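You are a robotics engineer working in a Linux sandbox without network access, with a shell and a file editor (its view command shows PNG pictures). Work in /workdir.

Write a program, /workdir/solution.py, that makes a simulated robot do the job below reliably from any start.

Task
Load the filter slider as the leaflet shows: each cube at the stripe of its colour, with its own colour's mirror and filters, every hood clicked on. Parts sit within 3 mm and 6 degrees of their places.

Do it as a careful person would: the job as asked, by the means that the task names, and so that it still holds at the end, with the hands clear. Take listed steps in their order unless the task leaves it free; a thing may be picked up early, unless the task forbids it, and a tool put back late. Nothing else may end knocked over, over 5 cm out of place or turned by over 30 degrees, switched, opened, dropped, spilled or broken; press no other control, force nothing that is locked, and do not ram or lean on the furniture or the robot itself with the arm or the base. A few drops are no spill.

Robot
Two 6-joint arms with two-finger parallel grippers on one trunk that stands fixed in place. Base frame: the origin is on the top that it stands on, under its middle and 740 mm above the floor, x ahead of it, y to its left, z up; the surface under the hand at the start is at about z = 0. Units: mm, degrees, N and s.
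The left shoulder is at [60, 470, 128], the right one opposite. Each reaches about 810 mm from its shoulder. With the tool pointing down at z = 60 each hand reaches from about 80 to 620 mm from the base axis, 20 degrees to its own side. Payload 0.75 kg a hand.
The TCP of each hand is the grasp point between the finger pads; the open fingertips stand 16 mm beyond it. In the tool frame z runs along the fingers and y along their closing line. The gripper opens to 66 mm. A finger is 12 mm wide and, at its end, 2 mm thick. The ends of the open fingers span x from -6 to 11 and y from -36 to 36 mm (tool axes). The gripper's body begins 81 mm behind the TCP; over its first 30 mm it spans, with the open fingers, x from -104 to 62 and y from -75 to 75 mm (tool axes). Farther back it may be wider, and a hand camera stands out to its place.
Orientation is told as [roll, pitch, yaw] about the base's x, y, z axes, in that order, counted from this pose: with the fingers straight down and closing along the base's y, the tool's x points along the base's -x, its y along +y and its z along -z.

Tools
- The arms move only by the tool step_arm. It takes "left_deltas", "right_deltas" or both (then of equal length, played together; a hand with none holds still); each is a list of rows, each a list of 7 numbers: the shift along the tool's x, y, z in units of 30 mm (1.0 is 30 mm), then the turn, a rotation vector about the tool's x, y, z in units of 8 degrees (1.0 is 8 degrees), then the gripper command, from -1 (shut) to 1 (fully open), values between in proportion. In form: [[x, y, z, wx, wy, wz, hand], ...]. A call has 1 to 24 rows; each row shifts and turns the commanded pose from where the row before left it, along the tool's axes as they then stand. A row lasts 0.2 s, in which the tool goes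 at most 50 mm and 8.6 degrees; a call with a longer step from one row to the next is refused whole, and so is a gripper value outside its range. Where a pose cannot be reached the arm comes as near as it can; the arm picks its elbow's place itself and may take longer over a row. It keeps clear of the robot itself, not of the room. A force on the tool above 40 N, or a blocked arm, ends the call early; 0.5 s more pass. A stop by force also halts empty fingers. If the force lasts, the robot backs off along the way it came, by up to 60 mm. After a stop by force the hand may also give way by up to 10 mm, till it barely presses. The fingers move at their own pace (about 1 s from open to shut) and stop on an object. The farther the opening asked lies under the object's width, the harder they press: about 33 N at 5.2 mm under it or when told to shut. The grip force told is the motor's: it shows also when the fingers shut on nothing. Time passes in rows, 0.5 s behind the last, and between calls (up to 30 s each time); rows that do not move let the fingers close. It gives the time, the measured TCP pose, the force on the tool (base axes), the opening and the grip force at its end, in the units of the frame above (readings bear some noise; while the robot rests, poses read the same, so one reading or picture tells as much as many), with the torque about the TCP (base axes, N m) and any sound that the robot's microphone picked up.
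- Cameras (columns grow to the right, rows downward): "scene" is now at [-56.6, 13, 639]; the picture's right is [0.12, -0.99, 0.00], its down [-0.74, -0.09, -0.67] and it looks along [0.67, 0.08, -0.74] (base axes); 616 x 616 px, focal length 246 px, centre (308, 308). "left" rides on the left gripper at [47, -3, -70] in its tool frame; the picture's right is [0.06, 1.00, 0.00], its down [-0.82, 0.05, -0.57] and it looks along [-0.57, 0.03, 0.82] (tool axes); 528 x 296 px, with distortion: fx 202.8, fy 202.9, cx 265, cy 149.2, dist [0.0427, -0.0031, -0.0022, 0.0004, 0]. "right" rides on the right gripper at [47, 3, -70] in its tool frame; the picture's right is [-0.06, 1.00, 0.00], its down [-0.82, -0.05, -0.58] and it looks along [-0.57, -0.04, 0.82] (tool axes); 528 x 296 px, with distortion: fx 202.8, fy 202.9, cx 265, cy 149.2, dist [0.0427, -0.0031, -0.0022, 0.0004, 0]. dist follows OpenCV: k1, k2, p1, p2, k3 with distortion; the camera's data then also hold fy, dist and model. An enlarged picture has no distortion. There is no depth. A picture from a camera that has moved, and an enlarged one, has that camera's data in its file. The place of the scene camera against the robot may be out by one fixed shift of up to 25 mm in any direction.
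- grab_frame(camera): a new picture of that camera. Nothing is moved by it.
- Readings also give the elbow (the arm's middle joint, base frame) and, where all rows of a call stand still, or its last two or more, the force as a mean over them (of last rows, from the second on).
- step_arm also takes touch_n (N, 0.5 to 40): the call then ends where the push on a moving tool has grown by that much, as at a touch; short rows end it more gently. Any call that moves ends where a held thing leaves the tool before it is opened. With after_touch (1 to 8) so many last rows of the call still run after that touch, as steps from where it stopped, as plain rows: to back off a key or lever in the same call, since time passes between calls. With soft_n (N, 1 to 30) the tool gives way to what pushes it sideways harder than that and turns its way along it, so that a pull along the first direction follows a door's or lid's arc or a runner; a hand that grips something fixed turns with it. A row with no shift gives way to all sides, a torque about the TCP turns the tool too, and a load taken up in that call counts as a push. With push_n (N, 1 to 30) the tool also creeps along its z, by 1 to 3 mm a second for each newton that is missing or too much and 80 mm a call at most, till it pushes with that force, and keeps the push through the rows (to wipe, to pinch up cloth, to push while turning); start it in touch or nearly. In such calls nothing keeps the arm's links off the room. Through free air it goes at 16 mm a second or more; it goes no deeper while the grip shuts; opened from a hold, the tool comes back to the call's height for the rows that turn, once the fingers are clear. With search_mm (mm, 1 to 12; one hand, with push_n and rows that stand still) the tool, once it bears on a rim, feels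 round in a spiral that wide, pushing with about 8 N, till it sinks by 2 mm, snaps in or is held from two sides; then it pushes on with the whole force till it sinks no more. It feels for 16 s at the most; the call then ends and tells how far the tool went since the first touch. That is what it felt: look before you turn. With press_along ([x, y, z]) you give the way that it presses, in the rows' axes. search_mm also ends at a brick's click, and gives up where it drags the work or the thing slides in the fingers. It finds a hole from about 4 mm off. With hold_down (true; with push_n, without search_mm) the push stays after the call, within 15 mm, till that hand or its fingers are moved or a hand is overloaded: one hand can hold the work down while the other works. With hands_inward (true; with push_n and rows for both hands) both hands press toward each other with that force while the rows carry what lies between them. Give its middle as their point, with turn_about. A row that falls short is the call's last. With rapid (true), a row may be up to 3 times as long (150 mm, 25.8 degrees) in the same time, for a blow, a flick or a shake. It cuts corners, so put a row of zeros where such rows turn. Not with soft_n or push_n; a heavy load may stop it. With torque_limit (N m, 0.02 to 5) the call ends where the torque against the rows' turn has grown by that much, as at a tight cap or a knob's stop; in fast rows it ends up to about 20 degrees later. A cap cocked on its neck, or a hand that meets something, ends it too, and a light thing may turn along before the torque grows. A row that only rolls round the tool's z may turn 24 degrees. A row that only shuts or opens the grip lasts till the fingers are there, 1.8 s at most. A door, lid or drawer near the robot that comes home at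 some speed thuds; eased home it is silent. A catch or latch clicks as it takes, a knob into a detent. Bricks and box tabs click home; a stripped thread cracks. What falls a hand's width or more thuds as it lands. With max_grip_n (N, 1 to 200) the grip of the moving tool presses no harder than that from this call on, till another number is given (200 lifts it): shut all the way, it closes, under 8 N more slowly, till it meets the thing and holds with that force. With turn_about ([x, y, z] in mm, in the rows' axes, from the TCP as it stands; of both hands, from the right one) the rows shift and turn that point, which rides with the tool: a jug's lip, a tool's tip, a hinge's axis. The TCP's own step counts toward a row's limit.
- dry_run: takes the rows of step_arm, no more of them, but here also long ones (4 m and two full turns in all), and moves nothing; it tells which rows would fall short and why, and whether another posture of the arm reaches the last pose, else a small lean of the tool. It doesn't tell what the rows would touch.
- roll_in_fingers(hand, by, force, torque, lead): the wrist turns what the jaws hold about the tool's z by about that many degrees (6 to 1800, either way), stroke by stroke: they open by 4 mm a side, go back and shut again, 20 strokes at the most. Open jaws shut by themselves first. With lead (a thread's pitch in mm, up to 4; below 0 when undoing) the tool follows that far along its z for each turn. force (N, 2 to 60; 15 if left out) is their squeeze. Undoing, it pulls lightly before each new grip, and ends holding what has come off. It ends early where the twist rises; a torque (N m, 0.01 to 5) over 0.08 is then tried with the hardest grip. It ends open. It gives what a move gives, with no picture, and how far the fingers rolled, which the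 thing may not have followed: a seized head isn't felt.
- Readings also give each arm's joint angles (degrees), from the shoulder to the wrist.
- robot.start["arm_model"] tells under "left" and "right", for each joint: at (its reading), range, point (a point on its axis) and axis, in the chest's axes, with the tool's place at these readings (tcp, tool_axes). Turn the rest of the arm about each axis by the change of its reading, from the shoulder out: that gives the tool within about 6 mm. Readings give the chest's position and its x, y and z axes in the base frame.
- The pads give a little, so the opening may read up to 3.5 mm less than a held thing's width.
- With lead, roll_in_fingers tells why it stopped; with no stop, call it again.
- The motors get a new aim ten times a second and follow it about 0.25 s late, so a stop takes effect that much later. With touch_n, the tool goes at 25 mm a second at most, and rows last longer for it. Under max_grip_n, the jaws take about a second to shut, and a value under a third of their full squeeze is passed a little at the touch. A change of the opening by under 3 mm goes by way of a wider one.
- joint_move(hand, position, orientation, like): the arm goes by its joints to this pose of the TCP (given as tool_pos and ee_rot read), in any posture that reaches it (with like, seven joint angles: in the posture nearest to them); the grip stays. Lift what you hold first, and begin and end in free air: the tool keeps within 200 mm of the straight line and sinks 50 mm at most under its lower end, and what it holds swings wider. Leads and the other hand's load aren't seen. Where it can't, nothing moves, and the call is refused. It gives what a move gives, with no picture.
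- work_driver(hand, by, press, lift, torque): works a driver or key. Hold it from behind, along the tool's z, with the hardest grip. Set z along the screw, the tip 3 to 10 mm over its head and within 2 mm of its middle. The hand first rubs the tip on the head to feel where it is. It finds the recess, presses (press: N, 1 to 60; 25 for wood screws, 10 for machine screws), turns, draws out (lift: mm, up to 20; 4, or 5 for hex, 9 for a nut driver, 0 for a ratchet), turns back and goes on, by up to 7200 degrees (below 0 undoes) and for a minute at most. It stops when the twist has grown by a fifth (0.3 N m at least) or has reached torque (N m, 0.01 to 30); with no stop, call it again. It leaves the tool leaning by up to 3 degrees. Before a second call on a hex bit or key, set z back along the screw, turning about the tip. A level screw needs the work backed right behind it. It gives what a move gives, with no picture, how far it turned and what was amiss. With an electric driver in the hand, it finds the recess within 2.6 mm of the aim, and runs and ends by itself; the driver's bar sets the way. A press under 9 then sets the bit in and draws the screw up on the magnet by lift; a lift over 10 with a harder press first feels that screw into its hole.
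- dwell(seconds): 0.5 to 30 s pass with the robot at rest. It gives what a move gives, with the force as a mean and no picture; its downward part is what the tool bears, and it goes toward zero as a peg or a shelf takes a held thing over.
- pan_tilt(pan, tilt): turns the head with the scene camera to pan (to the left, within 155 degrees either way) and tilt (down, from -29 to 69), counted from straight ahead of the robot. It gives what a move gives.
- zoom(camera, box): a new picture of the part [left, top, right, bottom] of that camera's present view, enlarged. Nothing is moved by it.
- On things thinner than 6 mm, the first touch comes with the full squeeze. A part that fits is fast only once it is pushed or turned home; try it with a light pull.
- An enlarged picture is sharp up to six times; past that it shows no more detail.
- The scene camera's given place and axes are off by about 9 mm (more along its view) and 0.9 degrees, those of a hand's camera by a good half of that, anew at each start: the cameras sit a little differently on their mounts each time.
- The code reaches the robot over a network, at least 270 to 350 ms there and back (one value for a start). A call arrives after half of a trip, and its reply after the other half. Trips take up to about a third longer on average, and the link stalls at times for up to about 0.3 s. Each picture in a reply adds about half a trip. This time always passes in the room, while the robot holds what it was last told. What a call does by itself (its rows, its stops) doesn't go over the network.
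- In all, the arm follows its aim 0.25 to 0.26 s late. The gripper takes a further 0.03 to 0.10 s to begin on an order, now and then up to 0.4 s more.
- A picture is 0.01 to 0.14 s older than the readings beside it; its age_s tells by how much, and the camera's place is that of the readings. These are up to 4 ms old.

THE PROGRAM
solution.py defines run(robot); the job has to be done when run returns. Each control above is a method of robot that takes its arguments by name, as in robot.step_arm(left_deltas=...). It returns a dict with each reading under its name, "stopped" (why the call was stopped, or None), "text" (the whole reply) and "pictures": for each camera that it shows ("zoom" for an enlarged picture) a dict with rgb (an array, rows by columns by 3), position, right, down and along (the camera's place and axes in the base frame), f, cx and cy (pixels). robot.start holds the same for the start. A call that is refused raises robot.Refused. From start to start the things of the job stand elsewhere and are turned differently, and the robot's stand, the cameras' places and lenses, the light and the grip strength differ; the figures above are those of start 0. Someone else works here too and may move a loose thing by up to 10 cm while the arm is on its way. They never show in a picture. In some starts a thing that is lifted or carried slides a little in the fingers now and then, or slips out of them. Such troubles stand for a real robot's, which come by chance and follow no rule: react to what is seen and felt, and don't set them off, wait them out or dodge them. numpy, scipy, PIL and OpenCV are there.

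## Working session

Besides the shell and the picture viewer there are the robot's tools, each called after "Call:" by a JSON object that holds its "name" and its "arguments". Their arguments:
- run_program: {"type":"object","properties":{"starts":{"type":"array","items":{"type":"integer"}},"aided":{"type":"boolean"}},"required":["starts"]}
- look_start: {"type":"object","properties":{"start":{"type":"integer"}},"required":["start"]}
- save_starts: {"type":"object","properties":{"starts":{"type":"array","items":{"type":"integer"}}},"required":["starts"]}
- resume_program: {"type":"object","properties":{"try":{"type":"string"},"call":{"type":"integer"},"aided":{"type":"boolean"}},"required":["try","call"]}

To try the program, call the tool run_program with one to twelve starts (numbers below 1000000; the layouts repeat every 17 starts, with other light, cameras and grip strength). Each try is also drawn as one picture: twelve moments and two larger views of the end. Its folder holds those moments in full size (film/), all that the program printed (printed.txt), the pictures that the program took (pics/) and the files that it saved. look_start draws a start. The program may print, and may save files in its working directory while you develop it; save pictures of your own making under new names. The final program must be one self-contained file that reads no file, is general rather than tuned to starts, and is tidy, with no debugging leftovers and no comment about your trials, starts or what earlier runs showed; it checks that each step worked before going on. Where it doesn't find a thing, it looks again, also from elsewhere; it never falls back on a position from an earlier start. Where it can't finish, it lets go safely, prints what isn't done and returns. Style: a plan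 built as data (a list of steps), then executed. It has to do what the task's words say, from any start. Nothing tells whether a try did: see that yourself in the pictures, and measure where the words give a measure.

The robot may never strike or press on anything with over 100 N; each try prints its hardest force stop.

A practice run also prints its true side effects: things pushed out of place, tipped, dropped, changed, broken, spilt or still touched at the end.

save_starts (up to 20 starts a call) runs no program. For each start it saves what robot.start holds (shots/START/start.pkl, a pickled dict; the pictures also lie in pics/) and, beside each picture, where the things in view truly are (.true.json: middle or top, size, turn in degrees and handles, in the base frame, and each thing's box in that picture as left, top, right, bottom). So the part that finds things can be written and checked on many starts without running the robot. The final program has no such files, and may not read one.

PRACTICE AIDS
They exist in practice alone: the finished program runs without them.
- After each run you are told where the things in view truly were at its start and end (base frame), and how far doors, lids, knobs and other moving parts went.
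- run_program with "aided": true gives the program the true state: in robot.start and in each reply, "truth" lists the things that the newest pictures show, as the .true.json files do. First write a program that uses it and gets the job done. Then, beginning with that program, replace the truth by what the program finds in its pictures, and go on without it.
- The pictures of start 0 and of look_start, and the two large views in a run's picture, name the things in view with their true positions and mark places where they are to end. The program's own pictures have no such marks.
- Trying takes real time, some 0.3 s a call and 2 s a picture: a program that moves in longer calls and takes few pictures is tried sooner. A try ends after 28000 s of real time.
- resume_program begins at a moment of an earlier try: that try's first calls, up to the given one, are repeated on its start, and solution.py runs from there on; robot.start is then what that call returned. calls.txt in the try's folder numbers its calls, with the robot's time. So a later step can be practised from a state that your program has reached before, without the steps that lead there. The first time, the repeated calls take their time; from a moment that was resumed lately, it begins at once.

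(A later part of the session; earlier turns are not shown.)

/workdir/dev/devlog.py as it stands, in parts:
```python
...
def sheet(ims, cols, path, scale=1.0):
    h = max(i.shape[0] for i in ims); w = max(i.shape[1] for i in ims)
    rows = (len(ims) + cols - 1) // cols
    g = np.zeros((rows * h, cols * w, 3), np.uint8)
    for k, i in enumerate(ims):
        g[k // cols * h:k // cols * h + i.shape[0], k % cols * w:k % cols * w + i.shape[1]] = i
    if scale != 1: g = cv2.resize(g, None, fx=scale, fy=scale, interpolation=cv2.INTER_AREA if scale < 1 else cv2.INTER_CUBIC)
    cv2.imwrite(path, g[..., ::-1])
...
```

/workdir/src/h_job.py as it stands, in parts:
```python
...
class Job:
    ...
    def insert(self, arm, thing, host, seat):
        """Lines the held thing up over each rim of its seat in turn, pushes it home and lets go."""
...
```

Call:
{"name": "run_program", "arguments": {"starts": [102,105,112,108], "aided": true}}

```text
start 102: the program ran to its end; ended at 671 s after 378 calls; force stops 0; side effects: fs narrow red is still touched; picture: runs/014_start102/film.png
truly, at the start (base frame, mm): filter slider middle [278.0, 113.0, 13.0], turned 126.0 degrees; filter cube middle [239.0, -243.0, 18.0], turned -38.0 degrees; mirror middle [326.0, 386.0, 27.0], turned -95.0 degrees; narrow filter middle [368.0, 322.0, 27.0], turned -95.0 degrees; wide filter middle [373.0, 382.0, 27.0], turned -95.0 degrees; filter cube middle [342.0, -312.0, 18.0], turned -153.0 degrees; mirror middle [415.0, 317.0, 27.0], turned -95.0 degrees; narrow filter middle [331.0, 446.0, 27.0], turned -95.0 degrees; wide filter middle [427.0, 437.0, 27.0], turned -95.0 degrees; filter cube middle [314.0, -72.0, 18.0], turned 155.0 degrees; mirror middle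 [379.0, 442.0, 27.0], turned -95.0 degrees; narrow filter middle [421.0, 377.0, 27.0], turned -95.0 degrees; wide filter middle [320.0, 327.0, 27.0], turned -95.0 degrees; light hood middle [417.0, -99.0, 19.0], turned -119.0 degrees; light hood middle [514.0, -125.0, 19.0], turned 98.0 degrees; light hood middle [571.0, -296.0, 19.0], turned 62.0 degrees
truly, at the end (base frame, mm): filter slider middle [278.0, 113.0, 13.0], turned 126.0 degrees; filter cube middle [327.0, 36.0, 27.0], turned 126.0 degrees; mirror middle [327.0, 41.0, 37.0], turned -100.0 degrees; narrow filter middle [368.0, 322.0, 27.0], turned -95.0 degrees; wide filter middle [373.0, 382.0, 27.0], turned -95.0 degrees; filter cube middle [281.0, 99.0, 27.0], turned 126.0 degrees; mirror middle [282.0, 103.0, 37.0], turned -99.0 degrees; narrow filter middle [331.0, 446.0, 27.0], turned -95.0 degrees; wide filter middle [427.0, 437.0, 27.0], turned -95.0 degrees; filter cube middle [234.0, 162.0, 27.0], turned 126.0 degrees; mirror middle [235.0, 167.0, 37.0], turned -99.0 degrees; narrow filter middle [256.0, 519.0, 272.0], turned 90.0 degrees; wide filter middle [320.0, 327.0, 27.0], turned -95.0 degrees; light hood middle [417.0, -99.0, 19.0], turned -119.0 degrees; light hood middle [514.0, -125.0, 19.0], turned 98.0 degrees; light hood middle [571.0, -296.0, 19.0], turned 62.0 degrees
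t=317 green mirror: the green mirror does not go into its place
t=508 red narrow filter: the red cube does not show where it was expected
t=535 red narrow filter: the red cube does not show where it was expected
t=561 red narrow filter: the red cube does not show where it was expected
t=586 red narrow filter: the red cube does not show where it was expected
t=612 red narrow filter: the red cube does not show where it was expected
t=638 red narrow filter: the red cube does not show where it was expected
t=664 red narrow filter: the red cube does not show where it was expected
t=664 Not done: red narrow filter, green narrow filter, blue narrow filter, red wide filter, green wide filter, blue wide filter, red hood, green hood, blue hood

start 105: the program ran to its end; ended at 711 s after 406 calls; force stops 0; side effects: none; picture: runs/014_start105/film.png
truly, at the start (base frame, mm): filter slider middle [222.0, 9.0, 13.0], turned -60.0 degrees; filter cube middle [186.0, -336.0, 18.0], turned 15.0 degrees; mirror middle [280.0, 255.0, 27.0], turned -59.0 degrees; narrow filter middle [352.0, 228.0, 27.0], turned -59.0 degrees; wide filter middle [321.0, 280.0, 27.0], turned -59.0 degrees; filter cube middle [291.0, -384.0, 18.0], turned 156.0 degrees; mirror middle [393.0, 253.0, 27.0], turned -59.0 degrees; narrow filter middle [249.0, 307.0, 27.0], turned -59.0 degrees; wide filter middle [331.0, 356.0, 27.0], turned -59.0 degrees; filter cube middle [205.0, -190.0, 18.0], turned 179.0 degrees; mirror middle [290.0, 331.0, 27.0], turned -59.0 degrees; narrow filter middle [362.0, 304.0, 27.0], turned -59.0 degrees; wide filter middle [310.0, 204.0, 27.0], turned -59.0 degrees; light hood middle [415.0, -174.0, 19.0], turned -155.0 degrees;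 light hood middle [387.0, -318.0, 19.0], turned 124.0 degrees; light hood middle [518.0, -347.0, 19.0], turned -118.0 degrees
truly, at the end (base frame, mm): filter slider middle [222.0, 9.0, 13.0], turned -60.0 degrees; filter cube middle [181.0, 90.0, 27.0], turned -59.0 degrees; mirror middle [180.0, 86.0, 37.0], turned 77.0 degrees; narrow filter middle [171.0, 107.0, 37.0], turned -149.0 degrees; wide filter middle [321.0, 280.0, 27.0], turned -59.0 degrees; filter cube middle [221.0, 23.0, 27.0], turned -60.0 degrees; mirror middle [220.0, 18.0, 37.0], turned 76.0 degrees; narrow filter middle [211.0, 39.0, 37.0], turned -150.0 degrees; wide filter middle [331.0, 356.0, 27.0], turned -59.0 degrees; filter cube middle [260.0, -44.0, 27.0], turned -60.0 degrees; mirror middle [259.0, -49.0, 37.0], turned 75.0 degrees; narrow filter middle [250.0, -28.0, 37.0], turned -149.0 degrees; wide filter middle [276.0, -35.0, 37.0], turned 120.0 degrees; light hood middle [415.0, -174.0, 19.0], turned -155.0 degrees; light hood middle [387.0, -318.0, 19.0], turned 124.0 degrees; light hood middle [518.0, -347.0, 19.0], turned -118.0 degrees
t=625 red wide filter: there is no way to bring the red wide filter to its place
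t=639 red wide filter: there is no way to bring the red wide filter to its place
t=639 red wide filter: there is no way to bring the red wide filter to its place
t=639 red wide filter: there is no way to bring the red wide filter to its place
t=639 red wide filter: there is no way to bring the red wide filter to its place
t=639 red wide filter: there is no way to bring the red wide filter to its place
t=639 red wide filter: there is no way to bring the red wide filter to its place
t=639 Not done: red wide filter, green wide filter, blue wide filter, red hood, green hood, blue hood

start 112: the program ran to its end; ended at 881 s after 508 calls; force stops 0; side effects: none; picture: runs/014_start112/film.png
truly, at the start (base frame, mm): filter slider middle [313.0, -6.0, 13.0], turned 84.0 degrees; filter cube middle [285.0, -294.0, 18.0], turned 15.0 degrees; mirror middle [261.0, 285.0, 27.0], turned -66.0 degrees; narrow filter middle [329.0, 250.0, 27.0], turned -66.0 degrees; wide filter middle [305.0, 305.0, 27.0], turned -66.0 degrees; filter cube middle [283.0, -406.0, 18.0], turned 70.0 degrees; mirror middle [373.0, 269.0, 27.0], turned -66.0 degrees; narrow filter middle [237.0, 340.0, 27.0], turned -66.0 degrees; wide filter middle [324.0, 379.0, 27.0], turned -66.0 degrees; filter cube middle [201.0, -84.0, 18.0], turned -162.0 degrees; mirror middle [281.0, 360.0, 27.0], turned -66.0 degrees; narrow filter middle [349.0, 324.0, 27.0], turned -66.0 degrees; wide filter middle [285.0, 230.0, 27.0], turned -66.0 degrees; light hood middle [292.0, -200.0, 19.0], turned 69.0 degrees; light hood middle [420.0, -330.0, 19.0], turned 53.0 degrees; light hood middle [409.0, -482.0, 19.0], turned 129.0 degrees
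truly, at the end (base frame, mm): filter slider middle [313.0, -6.0, 13.0], turned 84.0 degrees; filter cube middle [298.0, -96.0, 27.0], turned 84.0 degrees; mirror middle [302.0, -93.0, 37.0], turned -141.0 degrees; narrow filter middle [297.0, -115.0, 37.0], turned -6.0 degrees; wide filter middle [305.0, 305.0, 27.0], turned -66.0 degrees; filter cube middle [306.0, -19.0, 27.0], turned 84.0 degrees; mirror middle [310.0, -16.0, 37.0], turned -140.0 degrees; narrow filter middle [305.0, -38.0, 37.0], turned -4.0 degrees; wide filter middle [324.0, 379.0, 27.0], turned -66.0 degrees; filter cube middle [314.0, 59.0, 27.0], turned 84.0 degrees; mirror middle [318.0, 62.0, 37.0], turned -141.0 degrees; narrow filter middle [313.0, 40.0, 37.0], turned -5.0 degrees; wide filter middle [210.0, 509.0, 3.0], turned 76.0 degrees; light hood middle [292.0, -200.0, 19.0], turned 69.0 degrees; light hood middle [420.0, -330.0, 19.0], turned 53.0 degrees; light hood middle [409.0, -482.0, 19.0], turned 129.0 degrees
t=738 red wide filter: the red wide filter does not show where it was expected
t=806 red wide filter: the red cube does not show where it was expected
t=834 red wide filter: the left arm was stopped: stopped in row 7 (left hand): the held thing left the tool; the commanded pose is now the measured one
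t=839 red wide filter: the red wide filter is not in sight
t=839 red wide filter: the red wide filter is not in sight
t=839 red wide filter: the red wide filter is not in sight
t=839 red wide filter: the red wide filter is not in sight
t=839 Not done: red wide filter, green wide filter, blue wide filter, red hood, green hood, blue hood

start 108: the program ran to its end; ended at 817 s after 429 calls; force stops 0; side effects: none; picture: runs/014_start108/film.png
truly, at the start (base frame, mm): filter slider middle [190.0, 166.0, 13.0], turned -91.0 degrees; filter cube middle [253.0, -207.0, 18.0], turned -16.0 degrees; mirror middle [206.0, 425.0, 27.0], turned -93.0 degrees; narrow filter middle [251.0, 363.0, 27.0], turned -93.0 degrees; wide filter middle [254.0, 423.0, 27.0], turned -93.0 degrees; filter cube middle [389.0, -288.0, 18.0], turned -176.0 degrees; mirror middle [299.0, 361.0, 27.0], turned -93.0 degrees; narrow filter middle [209.0, 485.0, 27.0], turned -93.0 degrees; wide filter middle [305.0, 481.0, 27.0], turned -93.0 degrees; filter cube middle [201.0, -42.0, 18.0], turned 157.0 degrees; mirror middle [257.0, 483.0, 27.0], turned -93.0 degrees; narrow filter middle [302.0, 421.0, 27.0], turned -93.0 degrees; wide filter middle [203.0, 365.0, 27.0], turned -93.0 degrees; light hood middle [338.0, -81.0, 19.0], turned 77.0 degrees; light hood middle [432.0, -54.0, 19.0], turned -25.0 degrees; light hood middle [356.0, -173.0, 19.0], turned 48.0 degrees
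truly, at the end (base frame, mm): filter slider middle [190.0, 166.0, 13.0], turned -91.0 degrees; filter cube middle [198.0, 256.0, 27.0], turned -91.0 degrees; mirror middle [194.0, 253.0, 37.0], turned 44.0 degrees; narrow filter middle [251.0, 363.0, 27.0], turned -93.0 degrees; wide filter middle [254.0, 423.0, 27.0], turned -93.0 degrees; filter cube middle [196.0, 178.0, 27.0], turned -91.0 degrees; mirror middle [193.0, 175.0, 37.0], turned 44.0 degrees; narrow filter middle [209.0, 485.0, 27.0], turned -93.0 degrees; wide filter middle [305.0, 481.0, 27.0], turned -93.0 degrees; filter cube middle [195.0, 100.0, 27.0], turned -91.0 degrees; mirror middle [191.0, 97.0, 37.0], turned 44.0 degrees; narrow filter middle [195.0, 119.0, 37.0], turned 179.0 degrees; wide filter middle [203.0, 365.0, 27.0], turned -93.0 degrees; light hood middle [338.0, -81.0, 19.0], turned 77.0 degrees; light hood middle [432.0, -54.0, 19.0], turned -25.0 degrees; light hood middle [356.0, -173.0, 19.0], turned 48.0 degrees
t=585 red narrow filter: the fingers closed to 0.0 mm on the red narrow filter
t=624 red narrow filter: the fingers closed to 0.0 mm on the red narrow filter
t=664 red narrow filter: the fingers closed to 0.1 mm on the red narrow filter
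t=690 red narrow filter: the red narrow filter does not show where it was expected
t=732 red narrow filter: the fingers closed to 0.0 mm on the red narrow filter
t=770 red narrow filter: the fingers closed to 0.2 mm on the red narrow filter
t=809 red narrow filter: the fingers closed to 0.0 mm on the red narrow filter
t=809 Not done: red narrow filter, green narrow filter, blue narrow filter, red wide filter, green wide filter, blue wide filter, red hood, green hood, blue hood
```

```bash
cd /workdir/runs; grep -n -B22 -A3 "does not go" 014_start102/dev.txt | cut -c1-150 | head -40; echo; grep -n -B7 -m1 "does not show" 014_start102/dev.txt| cut -c1-150; echo; grep -n -B9 -m1 "no way" 014_start105/dev.txt| cut -c1-150; echo;  grep -n -B12 -m2 "does not show" 014_start112/dev.txt| cut -c1-150; echo; grep -n -B9 -m1 "closed to" 014_start108/dev.txt| cut -c1-150; grep -h SEAT 014*/dev.txt | cut -c1-60 | paste - - 
```

```text
86-      41 see green cube 412/466 251/294 127/130 t 286 gap 3.7 F [-4.2, 10.3, -2.4]
87-      42 see green cube 227/262 211/248 111/131 t 289 gap 3.7 F [-1.1, 2.8, 2.0]
88-       lower miss [-0.1  -0.21  0.09  0.04 -0.13 -0.07] t 292 gap 3.7 F [0.3, -1.5, 3.4]
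89-       settle True 0s [-0.1  -0.21  0.09  0.04 -0.13 -0.07]
90-      43 see green cube 212/243 178/219 116/132 t 292 gap 3.7 F [0.3, -1.5, 3.4]
91-       lower miss [-1.33 -0.79  6.21 -0.52  0.4   0.22] t 296 gap 3.7 F [0.3, -1.0, 14.2]
92-      44 see green cube 231/266 176/225 116/132 t 296 gap 3.7 F [0.3, -1.0, 14.2]
93-       lower miss [-0.29  0.86 -0.96 -0.04 -0.03  0.17] t 298 gap 3.7 F [-0.4, 0.1, -6.4]
94-       settle True 1s [ 0.34 -0.02 -0.57 -0.24 -0.03  0.07]
95-      45 see green cube 229/265 160/227 109/133 t 299 gap 3.7 F [2.5, -3.5, -2.7]
96-       lower miss [-1.4  -2.11  6.24 -0.61  0.51  0.26] t 303 gap 3.7 F [0.4, -2.1, 14.0]
97-      46 see green cube 233/270 181/249 109/132 t 303 gap 3.7 F [0.4, -2.1, 14.0]
98-       lower miss [-1.03 -0.24  0.18  0.12  0.13  0.1 ] t 305 gap 3.7 F [5.8, -10.6, -1.8]
99-       settle True 3s [-0.22  0.37  0.19  0.21  0.13 -0.  ]
100-      47 see green cube 233/285 191/240 119/131 t 308 gap 3.7 F [6.0, -9.2, 0.1]
101-       lower miss [-0.96 -0.71  5.14 -0.36  0.38  0.7 ] t 312 gap 3.7 F [-4.2, 6.5, 9.6]
102-      48 see green cube 232/275 205/240 92/103 t 312 gap 3.7 F [-4.2, 6.5, 9.6]
103-       lower miss [ 0.51 -0.19 -0.92  0.    0.09  0.35] t 314 gap 3.7 F [3.1, -4.2, -3.9]
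104-       settle True 0s [ 0.51 -0.19 -0.92  0.    0.09  0.35]
105-      49 see green cube 240/285 200/242 111/131 t 314 gap 3.7 F [3.1, -4.2, -3.9]
106-       lower miss [-1.07 -0.73  5.49 -0.2   0.29  0.14] t 318 gap 3.7 F [-2.6, 5.5, 10.5]
107-      50 see green cube 248/291 197/241 89/104 t 318 gap 3.7 F [-2.6, 5.5, 10.5]
108:green mirror: the green mirror does not go into its place
109-  > regroup t=317
110-     map [('slider', [285.0, 100.0, 0.0]), ('rack', [374.0, 379.0, 0.0]), ('leaflet', [537.0, 178.0, 0.0]), ('hood', [570.0, -302.0, 0.0]), ('hood
111-  > insert left green mirror green cube  t=327

168-      78 see red cube 151/177 163/296 53/54 t 497 gap 14.7 F [-6.1, 10.4, -2.9]
169-      79 see red cube 3/5 45/87 54/54 t 500 gap 14.7 F [1.9, -2.9, 3.8]
170-       lower miss [-0.37  0.66  0.36 -0.03 -0.12 -0.05] t 503 gap 14.7 F [0.3, -1.1, 3.5]
171-       settle True 1s [-0.06  0.28 -0.03 -0.04 -0.03  0.21]
172-      80 see red cube 7/7 73/114 54/54 t 504 gap 14.7 F [-0.9, 0.5, 2.1]
173-       lower miss [ 0.26  3.05  3.55  0.71 -0.09  0.05] t 508 gap 14.7 F [6.7, -12.1, 12.8]
174-      81 see red cube 10/10 45/118 46/53 t 508 gap 14.7 F [6.7, -12.1, 12.8]
175:red narrow filter: the red cube does not show where it was expected

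198-      94 see red cube 67/89 160/211 111/120 t 609 gap 15.0 F [10.6, -20.6, 1.6]
199-       lower miss [-0.21 -0.11  1.52 -0.06 -0.03  0.  ] t 612 gap 15.0 F [-3.6, 9.5, -0.7]
200-       settle True 0s [-0.21 -0.11  1.52 -0.06 -0.03  0.  ]
201-      95 see red cube 52/66 165/205 113/121 t 612 gap 15.0 F [-3.6, 9.5, -0.7]
202-       lower miss [-0.29  0.09  0.03  0.03  0.05  0.26] t 616 gap 15.0 F [-4.8, 10.5, -1.7]
203-      96 see red cube 45/50 159/189 77/83 t 616 gap 15.0 F [-4.8, 10.5, -1.7]
204-       lower miss [-0.01 -0.03  2.33 -0.09 -0.11  0.06] t 620 gap 15.0 F [0.1, -0.8, -4.6]
205-      97 see red wide filter 289/435 61/65 t 626 gap 21.8 F [-7.2, 17.8, -3.8]
206-     SEAT [ 0.82 -0.65 -2.46 -2.04 -1.74 -1.03] False
207:red wide filter: there is no way to bring the red wide filter to its place

235-      111 see red cube 110/116 202/281 84/93 t 701 gap 5.0 F [1.0, -4.8, 25.1]
236-       settle False 12s [ 0.7  -0.25 -2.78  0.01 -0.05 -0.33]
237-      112 see red cube 80/80 231/331 118/121 t 712 gap 5.0 F [3.1, -4.6, -3.6]
238-       settle True 2s [ 0.49  0.05 -1.75  0.33 -0.52  0.04]
239-      113 see red cube 80/83 230/333 114/122 t 714 gap 5.0 F [1.3, -1.7, -4.1]
240-       lower miss [-1.02  0.54  1.2  -0.08  0.1  -0.05] t 718 gap 5.0 F [0.6, -0.8, 4.9]
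241-      114 see red cube 80/80 231/317 88/96 t 718 gap 5.0 F [0.6, -0.8, 4.9]
242-       lower miss [ 1.28  0.6   3.6   0.12 -0.3  -0.39] t 723 gap 5.0 F [-2.6, 4.8, 11.3]
243-      115 see red wide filter 373/457 70/84 t 730 gap 10.8 F [9.0, -11.6, -0.1]
244-     SEAT [ 0.01  0.    7.38 -0.55 -0.76 -2.19] False
245-  > take left red wide filter lean 0 w 16 t=729
246-      116 see red wide filter 947/1222 48/123 t 738 gap 29.6 F [-7.2, 12.0, -4.9]
247:red wide filter: the red wide filter does not show where it was expected
248-  > regroup t=738
249-     map [('slider', [316.0, -20.0, 0.0]), ('rack', [307.0, 304.0, 0.0]), ('leaflet', [463.0, -7.0, 0.0]), ('hood', [424.0, -331.0, 0.0]), ('hood'
250-  > take left red wide filter lean 0 w 16 t=752
251-      117 see red wide filter 976/1253 50/123 t 774 gap 29.6 F [-7.1, 11.5, -3.8]
252-      118 see red wide filter 182/236 63/119 t 779 gap 29.6 F [8.5, -13.2, 1.1]
253-       settle True 0s [-0.23 -0.28 -0.04  0.13 -0.04 -0.34]
254-      119 see red wide filter 155/216 62/117 t 781 gap 29.6 F [8.3, -14.1, 0.4]
255-       settle True 5s [ 0.32 -0.36 -0.06 -0.05 -0.    0.04]
256-     held 120 held 74/131 [ 0.15 10.96 -8.88 28.2  -0.55 -0.35] gap 15.0 offsets [-0.89  0.14  0.57  1.85 -2.05  0.53]
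257-  > insert left red wide filter red cube  t=793
258-      121 see red cube 493/591 162/243 77/127 t 802 gap 15.0 F [0.1, -2.0, 4.9]
259-      122 see red cube 27/82 70/191 119/133 t 807 gap 15.0 F [-6.7, 11.3, -3.4]
260:red wide filter: the red cube does not show where it was expected

155-       lower miss [-1.27 -0.72  4.39 -0.25 -0.09 -0.25] t 563 gap 4.7 F [0.0, 0.2, 13.5]
156-      73 see red narrow filter 449/579 61/91 t 570 gap 10.6 F [0.3, -2.7, -6.8]
157-     SEAT [-0.03  2.52 12.02  3.12 -0.35  6.63] False
158-  > take left red narrow filter lean 0 w 6 t=569
159-      74 see red narrow filter 1369/1544 85/132 t 574 gap 21.5 F [-2.6, 8.2, -3.0]
160-      75 see red narrow filter 411/493 72/130 t 578 gap 21.5 F [-0.8, 0.6, 3.3]
161-       settle True 0s [-0.52 -0.34 -0.85  0.07 -0.06 -0.25]
162-      76 see red narrow filter 385/472 71/130 t 581 gap 21.5 F [-0.2, -1.4, 4.0]
163-       settle True 0s [ 0.68 -0.35 -0.18  0.15 -0.06  0.4 ]
164:red narrow filter: the fingers closed to 0.0 mm on the red narrow filter
     SEAT [-0.01 -0.05 -0.34 -0.11  0.05 -0.  ] False	     SEAT [ 0.22 -0.49 -0.04 -0.55  0.37  0.08] False
     SEAT [ 0.53 -0.42 -0.31 -0.53  0.41  0.09] False	     SEAT [-0.49 -0.61  1.24 -0.84  0.65  1.29] False
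     SEAT [0.14 0.51 0.7  0.75 0.45 1.93] False	     SEAT [-0.44 -0.48  1.76 -1.6   1.04 -1.03] False
     SEAT [ 0.23 -1.65  6.18 -2.5   0.13  0.33] False	     SEAT [ 0.39  0.18 -0.57 -0.4  -0.09  0.03] False
     SEAT [-0.06 -0.37 -0.64 -0.14 -0.15  0.16] False	     SEAT [-0.7   0.19 -0.35 -0.3   0.51 -0.11] False
     SEAT [-0.49 -1.36  0.85 -2.8   0.76  0.39] False	     SEAT [-0.06  0.07 -0.24 -0.31  0.69  1.24] False
     SEAT [ 0.25 -0.32 -0.26 -0.7  -0.39  2.04] False	     SEAT [-0.06  0.61  0.25  0.61 -0.78  1.15] False
     SEAT [ 0.04  0.52 -0.23  1.19 -0.75  0.22] False	     SEAT [-0.19  0.04 -1.6  -0.97 -0.12  0.99] False
     SEAT [ 0.82 -0.65 -2.46 -2.04 -1.74 -1.03] False	     SEAT [ 0.48 -0.   -0.12 -0.45 -0.34 -0.12] False
     SEAT [-0.23  0.27 -0.06  0.    0.23  0.05] False	     SEAT [-0.15  0.31 -0.04  0.11  0.56  0.01] False
     SEAT [ 0.28  0.54 -0.16  1.83  0.78  0.72] False	     SEAT [ 0.2   0.22 -0.36  0.54 -1.03  0.73] False
     SEAT [-0.36 -1.09 -1.01 -0.25 -0.73  0.01] False	     SEAT [-0.03  2.52 12.02  3.12 -0.35  6.63] False
     SEAT [ 0.25 -0.04 -0.48 -0.39 -0.06  0.06] False	     SEAT [-0.19  0.17 -0.68 -0.21  0.38 -0.35] False
     SEAT [-0.08  0.48 -0.74 -0.19  0.07 -0.19] False	     SEAT [-0.66 -0.57  0.14 -0.39  0.04  0.94] False
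     SEAT [ 0.28  0.09 -0.65 -0.2  -1.97  0.95] False	     SEAT [-0.22 -0.33 -2.13  2.26 -0.34  0.22] False
     SEAT [ 0.42 -0.31  1.   -0.26 -1.01 -0.01] False	     SEAT [ 0.33  0.38 -0.56  0.71 -1.34  1.12] False
     SEAT [ 0.03 -0.49  0.15 -0.69 -0.64 -0.4 ] False	     SEAT [-0.71 -0.29  0.87 -1.65  0.27 -1.64] False
     SEAT [ 0.01  0.    7.38 -0.55 -0.76 -2.19] False	
```

```bash
cd /workdir && cat > dev/ov.py <<'E'
import sys,cv2,glob; sys.path.insert(0,'/workdir/dev'); import devlog as dl
ims=[]
for a in sys.argv[3:]:
    r,ns=a.split(':'); d=sorted(glob.glob('/workdir/runs/%s'%(r if '_' in r else '*_start'+r)))[-1]
    ims+=[cv2.imread('%s/ov/%03d.jpg'%(d,int(n)))[...,::-1] for n in ns.split(',')]
dl.sheet(ims,int(sys.argv[1]),'/workdir/tmp/a.png',float(sys.argv[2]))
E
python dev/ov.py 2 1 102:43,44,80 105:97 112:115 108:73
```

```text
(no output)
```

View /workdir/tmp/a.png

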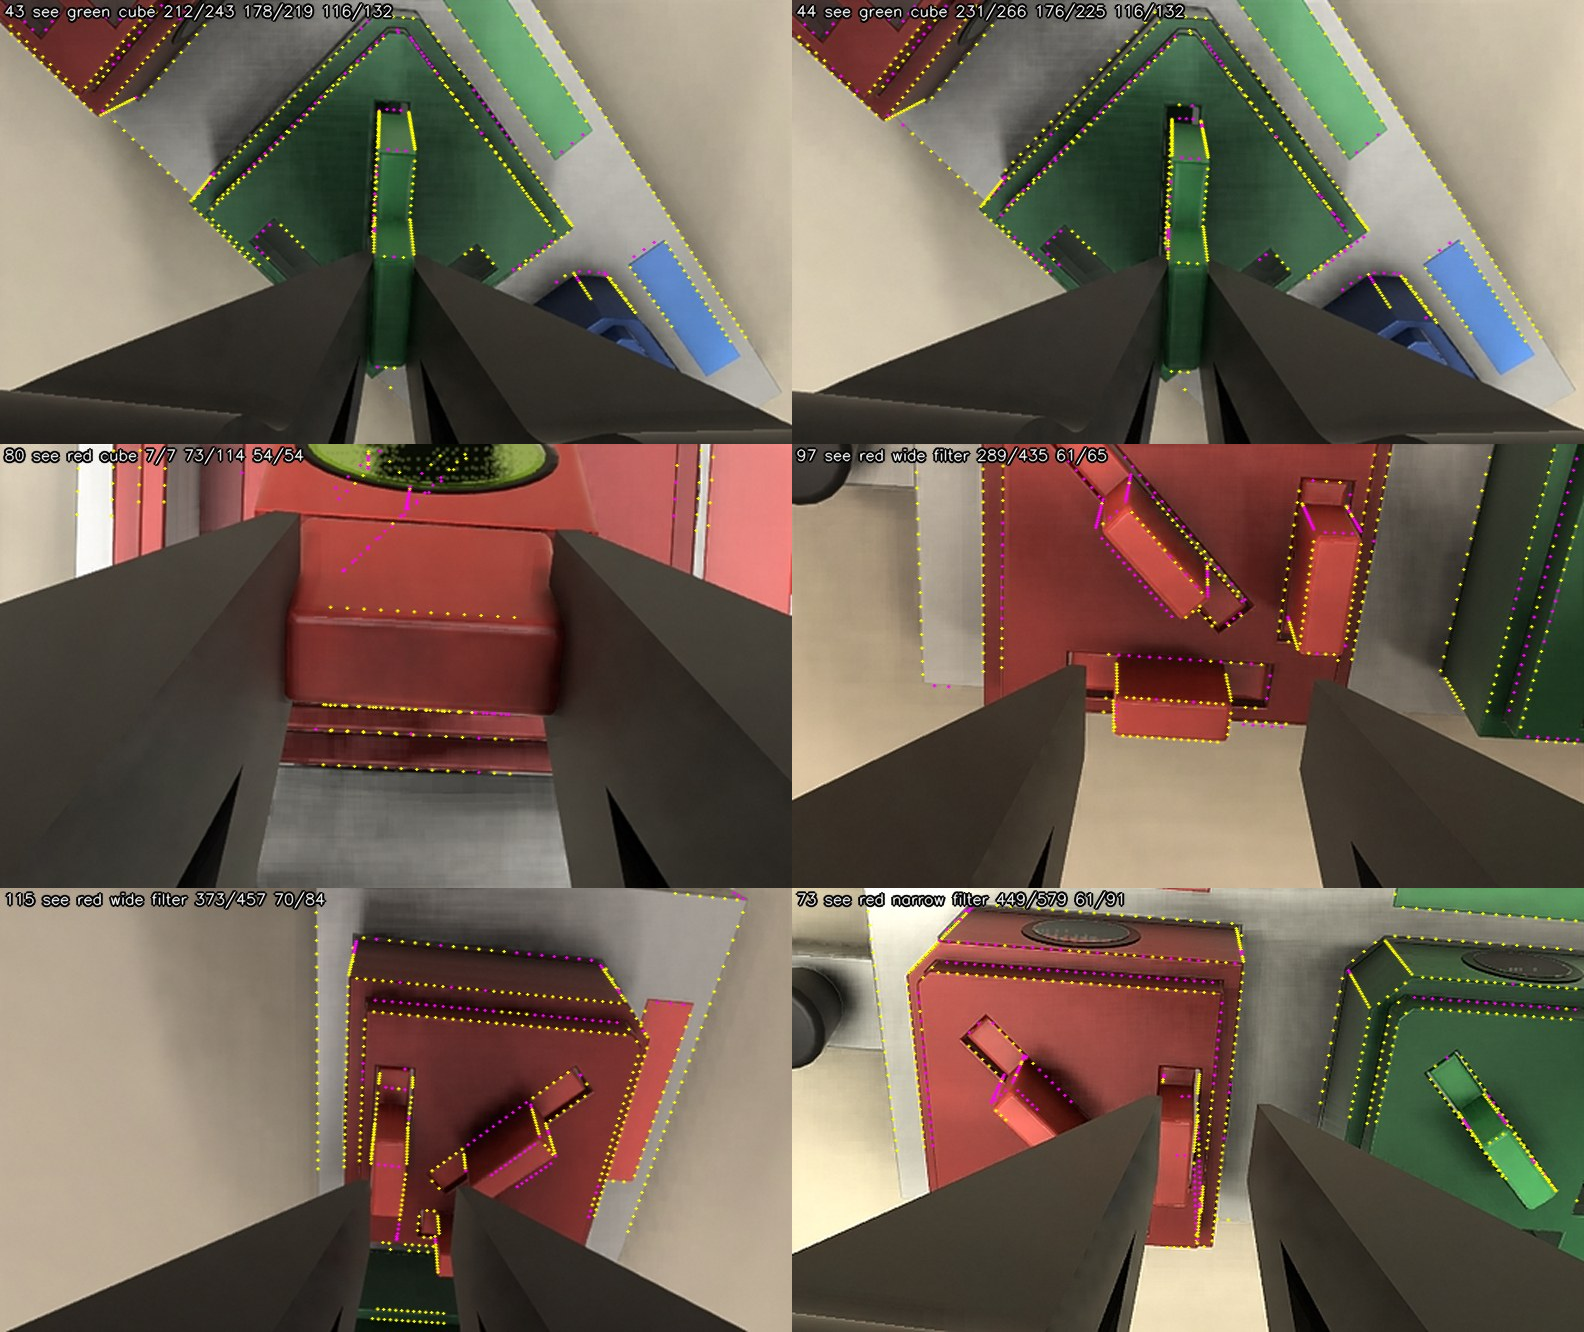

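```bash
cd /workdir && grep -n -B6 -A2 "78 see red cube" runs/014_start102/dev.txt | cut -c1-160; grep -h "held " runs/014*/dev.txt | cut -c10-90 | paste - - | head -24; python dev/ov.py 2 .8 102:76,77,78,79
```

```text
162-      75 see red narrow filter 213/244 56/105 t 479 gap 29.8 F [1.6, 0.0, 4.4]
163-       settle True 0s [-0.16 -0.63  0.05  0.12 -0.02 -0.38]
164-      76 see red narrow filter 214/249 68/103 t 482 gap 29.8 F [0.5, -2.1, 5.2]
165-       settle True 3s [ 0.31 -0.03  0.94  0.02  0.54  0.08]
166-     held 77 held 45/54 [-0.07 25.33 -4.94 28.89  0.23 -0.38] gap 14.7 offsets [ 0.4  -0.19  0.26 -2.15 -1.   -1.17]
167-  > insert left red narrow filter red cube  t=491
168:      78 see red cube 151/177 163/296 53/54 t 497 gap 14.7 F [-6.1, 10.4, -2.9]
169-      79 see red cube 3/5 45/87 54/54 t 500 gap 14.7 F [1.9, -2.9, 3.8]
170-       lower miss [-0.37  0.66  0.36 -0.03 -0.12 -0.05] t 503 gap 14.7 F [0.3, -1.1, 3.5]
 4 held 364/392 [ 0.08 -0.15  0.2  -0.19 -0.03  0.1 ] gap 55.3 offsets [-0.45  0.	 13 held 286/330 [-0.02 -1.    0.54  0.37  0.54  0.59] gap 55.4 offsets [ 0.   -0
 22 held 346/377 [-0.14  0.19  0.91  0.17  0.6  -0.26] gap 55.4 offsets [-0.71 -0	 31 held 134/134 [ 0.38 -0.16  0.93 -0.66  1.05 -0.22] gap 3.8 offsets [ 0.62  0.
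 40 held 129/129 [-0.52 -0.17  0.58 -0.72  1.3  -0.35] gap 3.7 offsets [ 0.78  0.	 59 held 115/122 [-0.23 -0.23  1.97 -0.86  0.4  -0.59] gap 3.8 offsets [ 0.42  0.
 68 held 99/100 [-1.15 -0.05 -0.11 -0.54 -0.02 -0.53] gap 5.0 offsets [ 0.44  0.0	 77 held 45/54 [-0.07 25.33 -4.94 28.89  0.23 -0.38] gap 14.7 offsets [ 0.4  -0.1
 4 held 341/376 [-0.3   0.12  0.67  0.1   0.28 -0.09] gap 55.4 offsets [ 0.6   0.	 13 held 346/376 [-0.43  0.09 -0.01  0.06  0.23 -0.26] gap 55.6 offsets [ 0.69  0
 23 held 291/345 [-0.24 -0.01  0.41  0.14 -0.19  0.09] gap 55.5 offsets [ 0.45  0	 33 held 122/127 [-1.1   0.04 -0.04  0.2   1.24  0.09] gap 3.6 offsets [-1.12 -0.
 44 held 119/131 [ 0.63  0.08 -0.79 -0.   -0.78  0.18] gap 3.8 offsets [-0.82  0.	 53 held 130/136 [0.64 0.12 0.01 0.29 0.33 0.18] gap 3.8 offsets [-0.77  0.62 -0.
 62 held 102/110 [-0.24 -0.16  0.45 -0.09 -0.3   0.09] gap 4.8 offsets [-0.93  0.	 74 held 117/124 [ 1.07  0.05 -0.56  0.1  -0.56 -0.19] gap 5.1 offsets [-1.08  0.
 83 held 112/118 [0.17 0.01 0.06 0.11 0.13 0.09] gap 4.7 offsets [-1.08  0.65 -0.	 92 held 118/120 [ 0.27 -0.16  1.26  0.65 -0.44 -0.47] gap 15.1 offsets [-1.09  0
 4 held 362/395 [ 0.   -0.41  0.74  0.37 -0.19  0.09] gap 55.6 offsets [-0.69 -0.	 13 held 329/375 [ 0.87  0.1  -0.55  0.03  0.04  0.02] gap 55.5 offsets [-0.16  0
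 17 held 349/380 [ 0.17  0.14  0.19  0.17 -0.24 -0.09] gap 55.4 offsets [ 0.06 -0	 26 held 331/375 [ 0.07  0.09  0.79  0.22 -0.12 -0.17] gap 55.5 offsets [-0.55  0
 30 held 355/380 [-0.05  0.09 -0.47  0.05 -0.08  0.26] gap 55.5 offsets [ 0.23 -0	 39 held 107/126 [ 0.56 -0.18  0.39  0.16 -1.06 -0.35] gap 3.7 offsets [ 0.17 -0.
 48 held 105/120 [-0.94  0.12  1.02 -0.04  0.71 -0.27] gap 3.8 offsets [ 0.21 -0.	 57 held 115/120 [ 0.05  0.8   0.87 -0.31 -0.05  0.58] gap 14.8 offsets [ 0.28 -0
 67 held 99/109 [ 0.38  0.24  0.45  0.66 -0.32  0.33] gap 4.7 offsets [ 0.44  0.0	 4 held 341/376 [ 0.11 -0.08 -2.03 -0.17  0.43 -0.27] gap 55.2 offsets [-0.72  0.
 13 held 343/379 [ 0.08 -0.16  1.13 -0.36 -0.43 -0.12] gap 55.5 offsets [-0.03  0	 22 held 350/378 [ 0.5  -0.    0.7   0.22 -0.2   0.14] gap 55.6 offsets [ 0.1   0
 32 held 133/135 [ 0.22  0.33  0.52  0.4   0.75 -0.16] gap 4.0 offsets [-0.63  0.	 41 held 119/123 [-0.43  0.21  1.2   0.1   0.53 -0.22] gap 3.6 offsets [-0.62  0.
 52 held 124/138 [ 0.08  0.31 -0.44 -0.84 -0.04 -0.16] gap 15.0 offsets [-0.72  0	 61 held 117/120 [ 0.36  0.01  2.12  0.36 -0.55  0.17] gap 4.1 offsets [ 0.37  0.
 76 held 104/104 [ 0.5  -0.13  0.62 -0.23 -0.07 -0.19] gap 5.1 offsets [-0.8   0.	 85 held 95/97 [ 0.12 -0.26  1.64 -0.42  1.41 -0.32] gap 4.9 offsets [-0.75 -0.22
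 95 held 54/55 [ 0.09 -0.21 -0.08  0.02 -0.19 -0.12] gap 15.0 offsets [-0.68  0.0	 108 held 105/105 [-0.1   0.17  1.36  0.17 -0.01 -0.08] gap 5.0 offsets [-0.74  0
 120 held 74/131 [ 0.15 10.96 -8.88 28.2  -0.55 -0.35] gap 15.0 offsets [-0.89  0	filter: the left arm was stopped: stopped in row 7 (left hand): the held thing le
```

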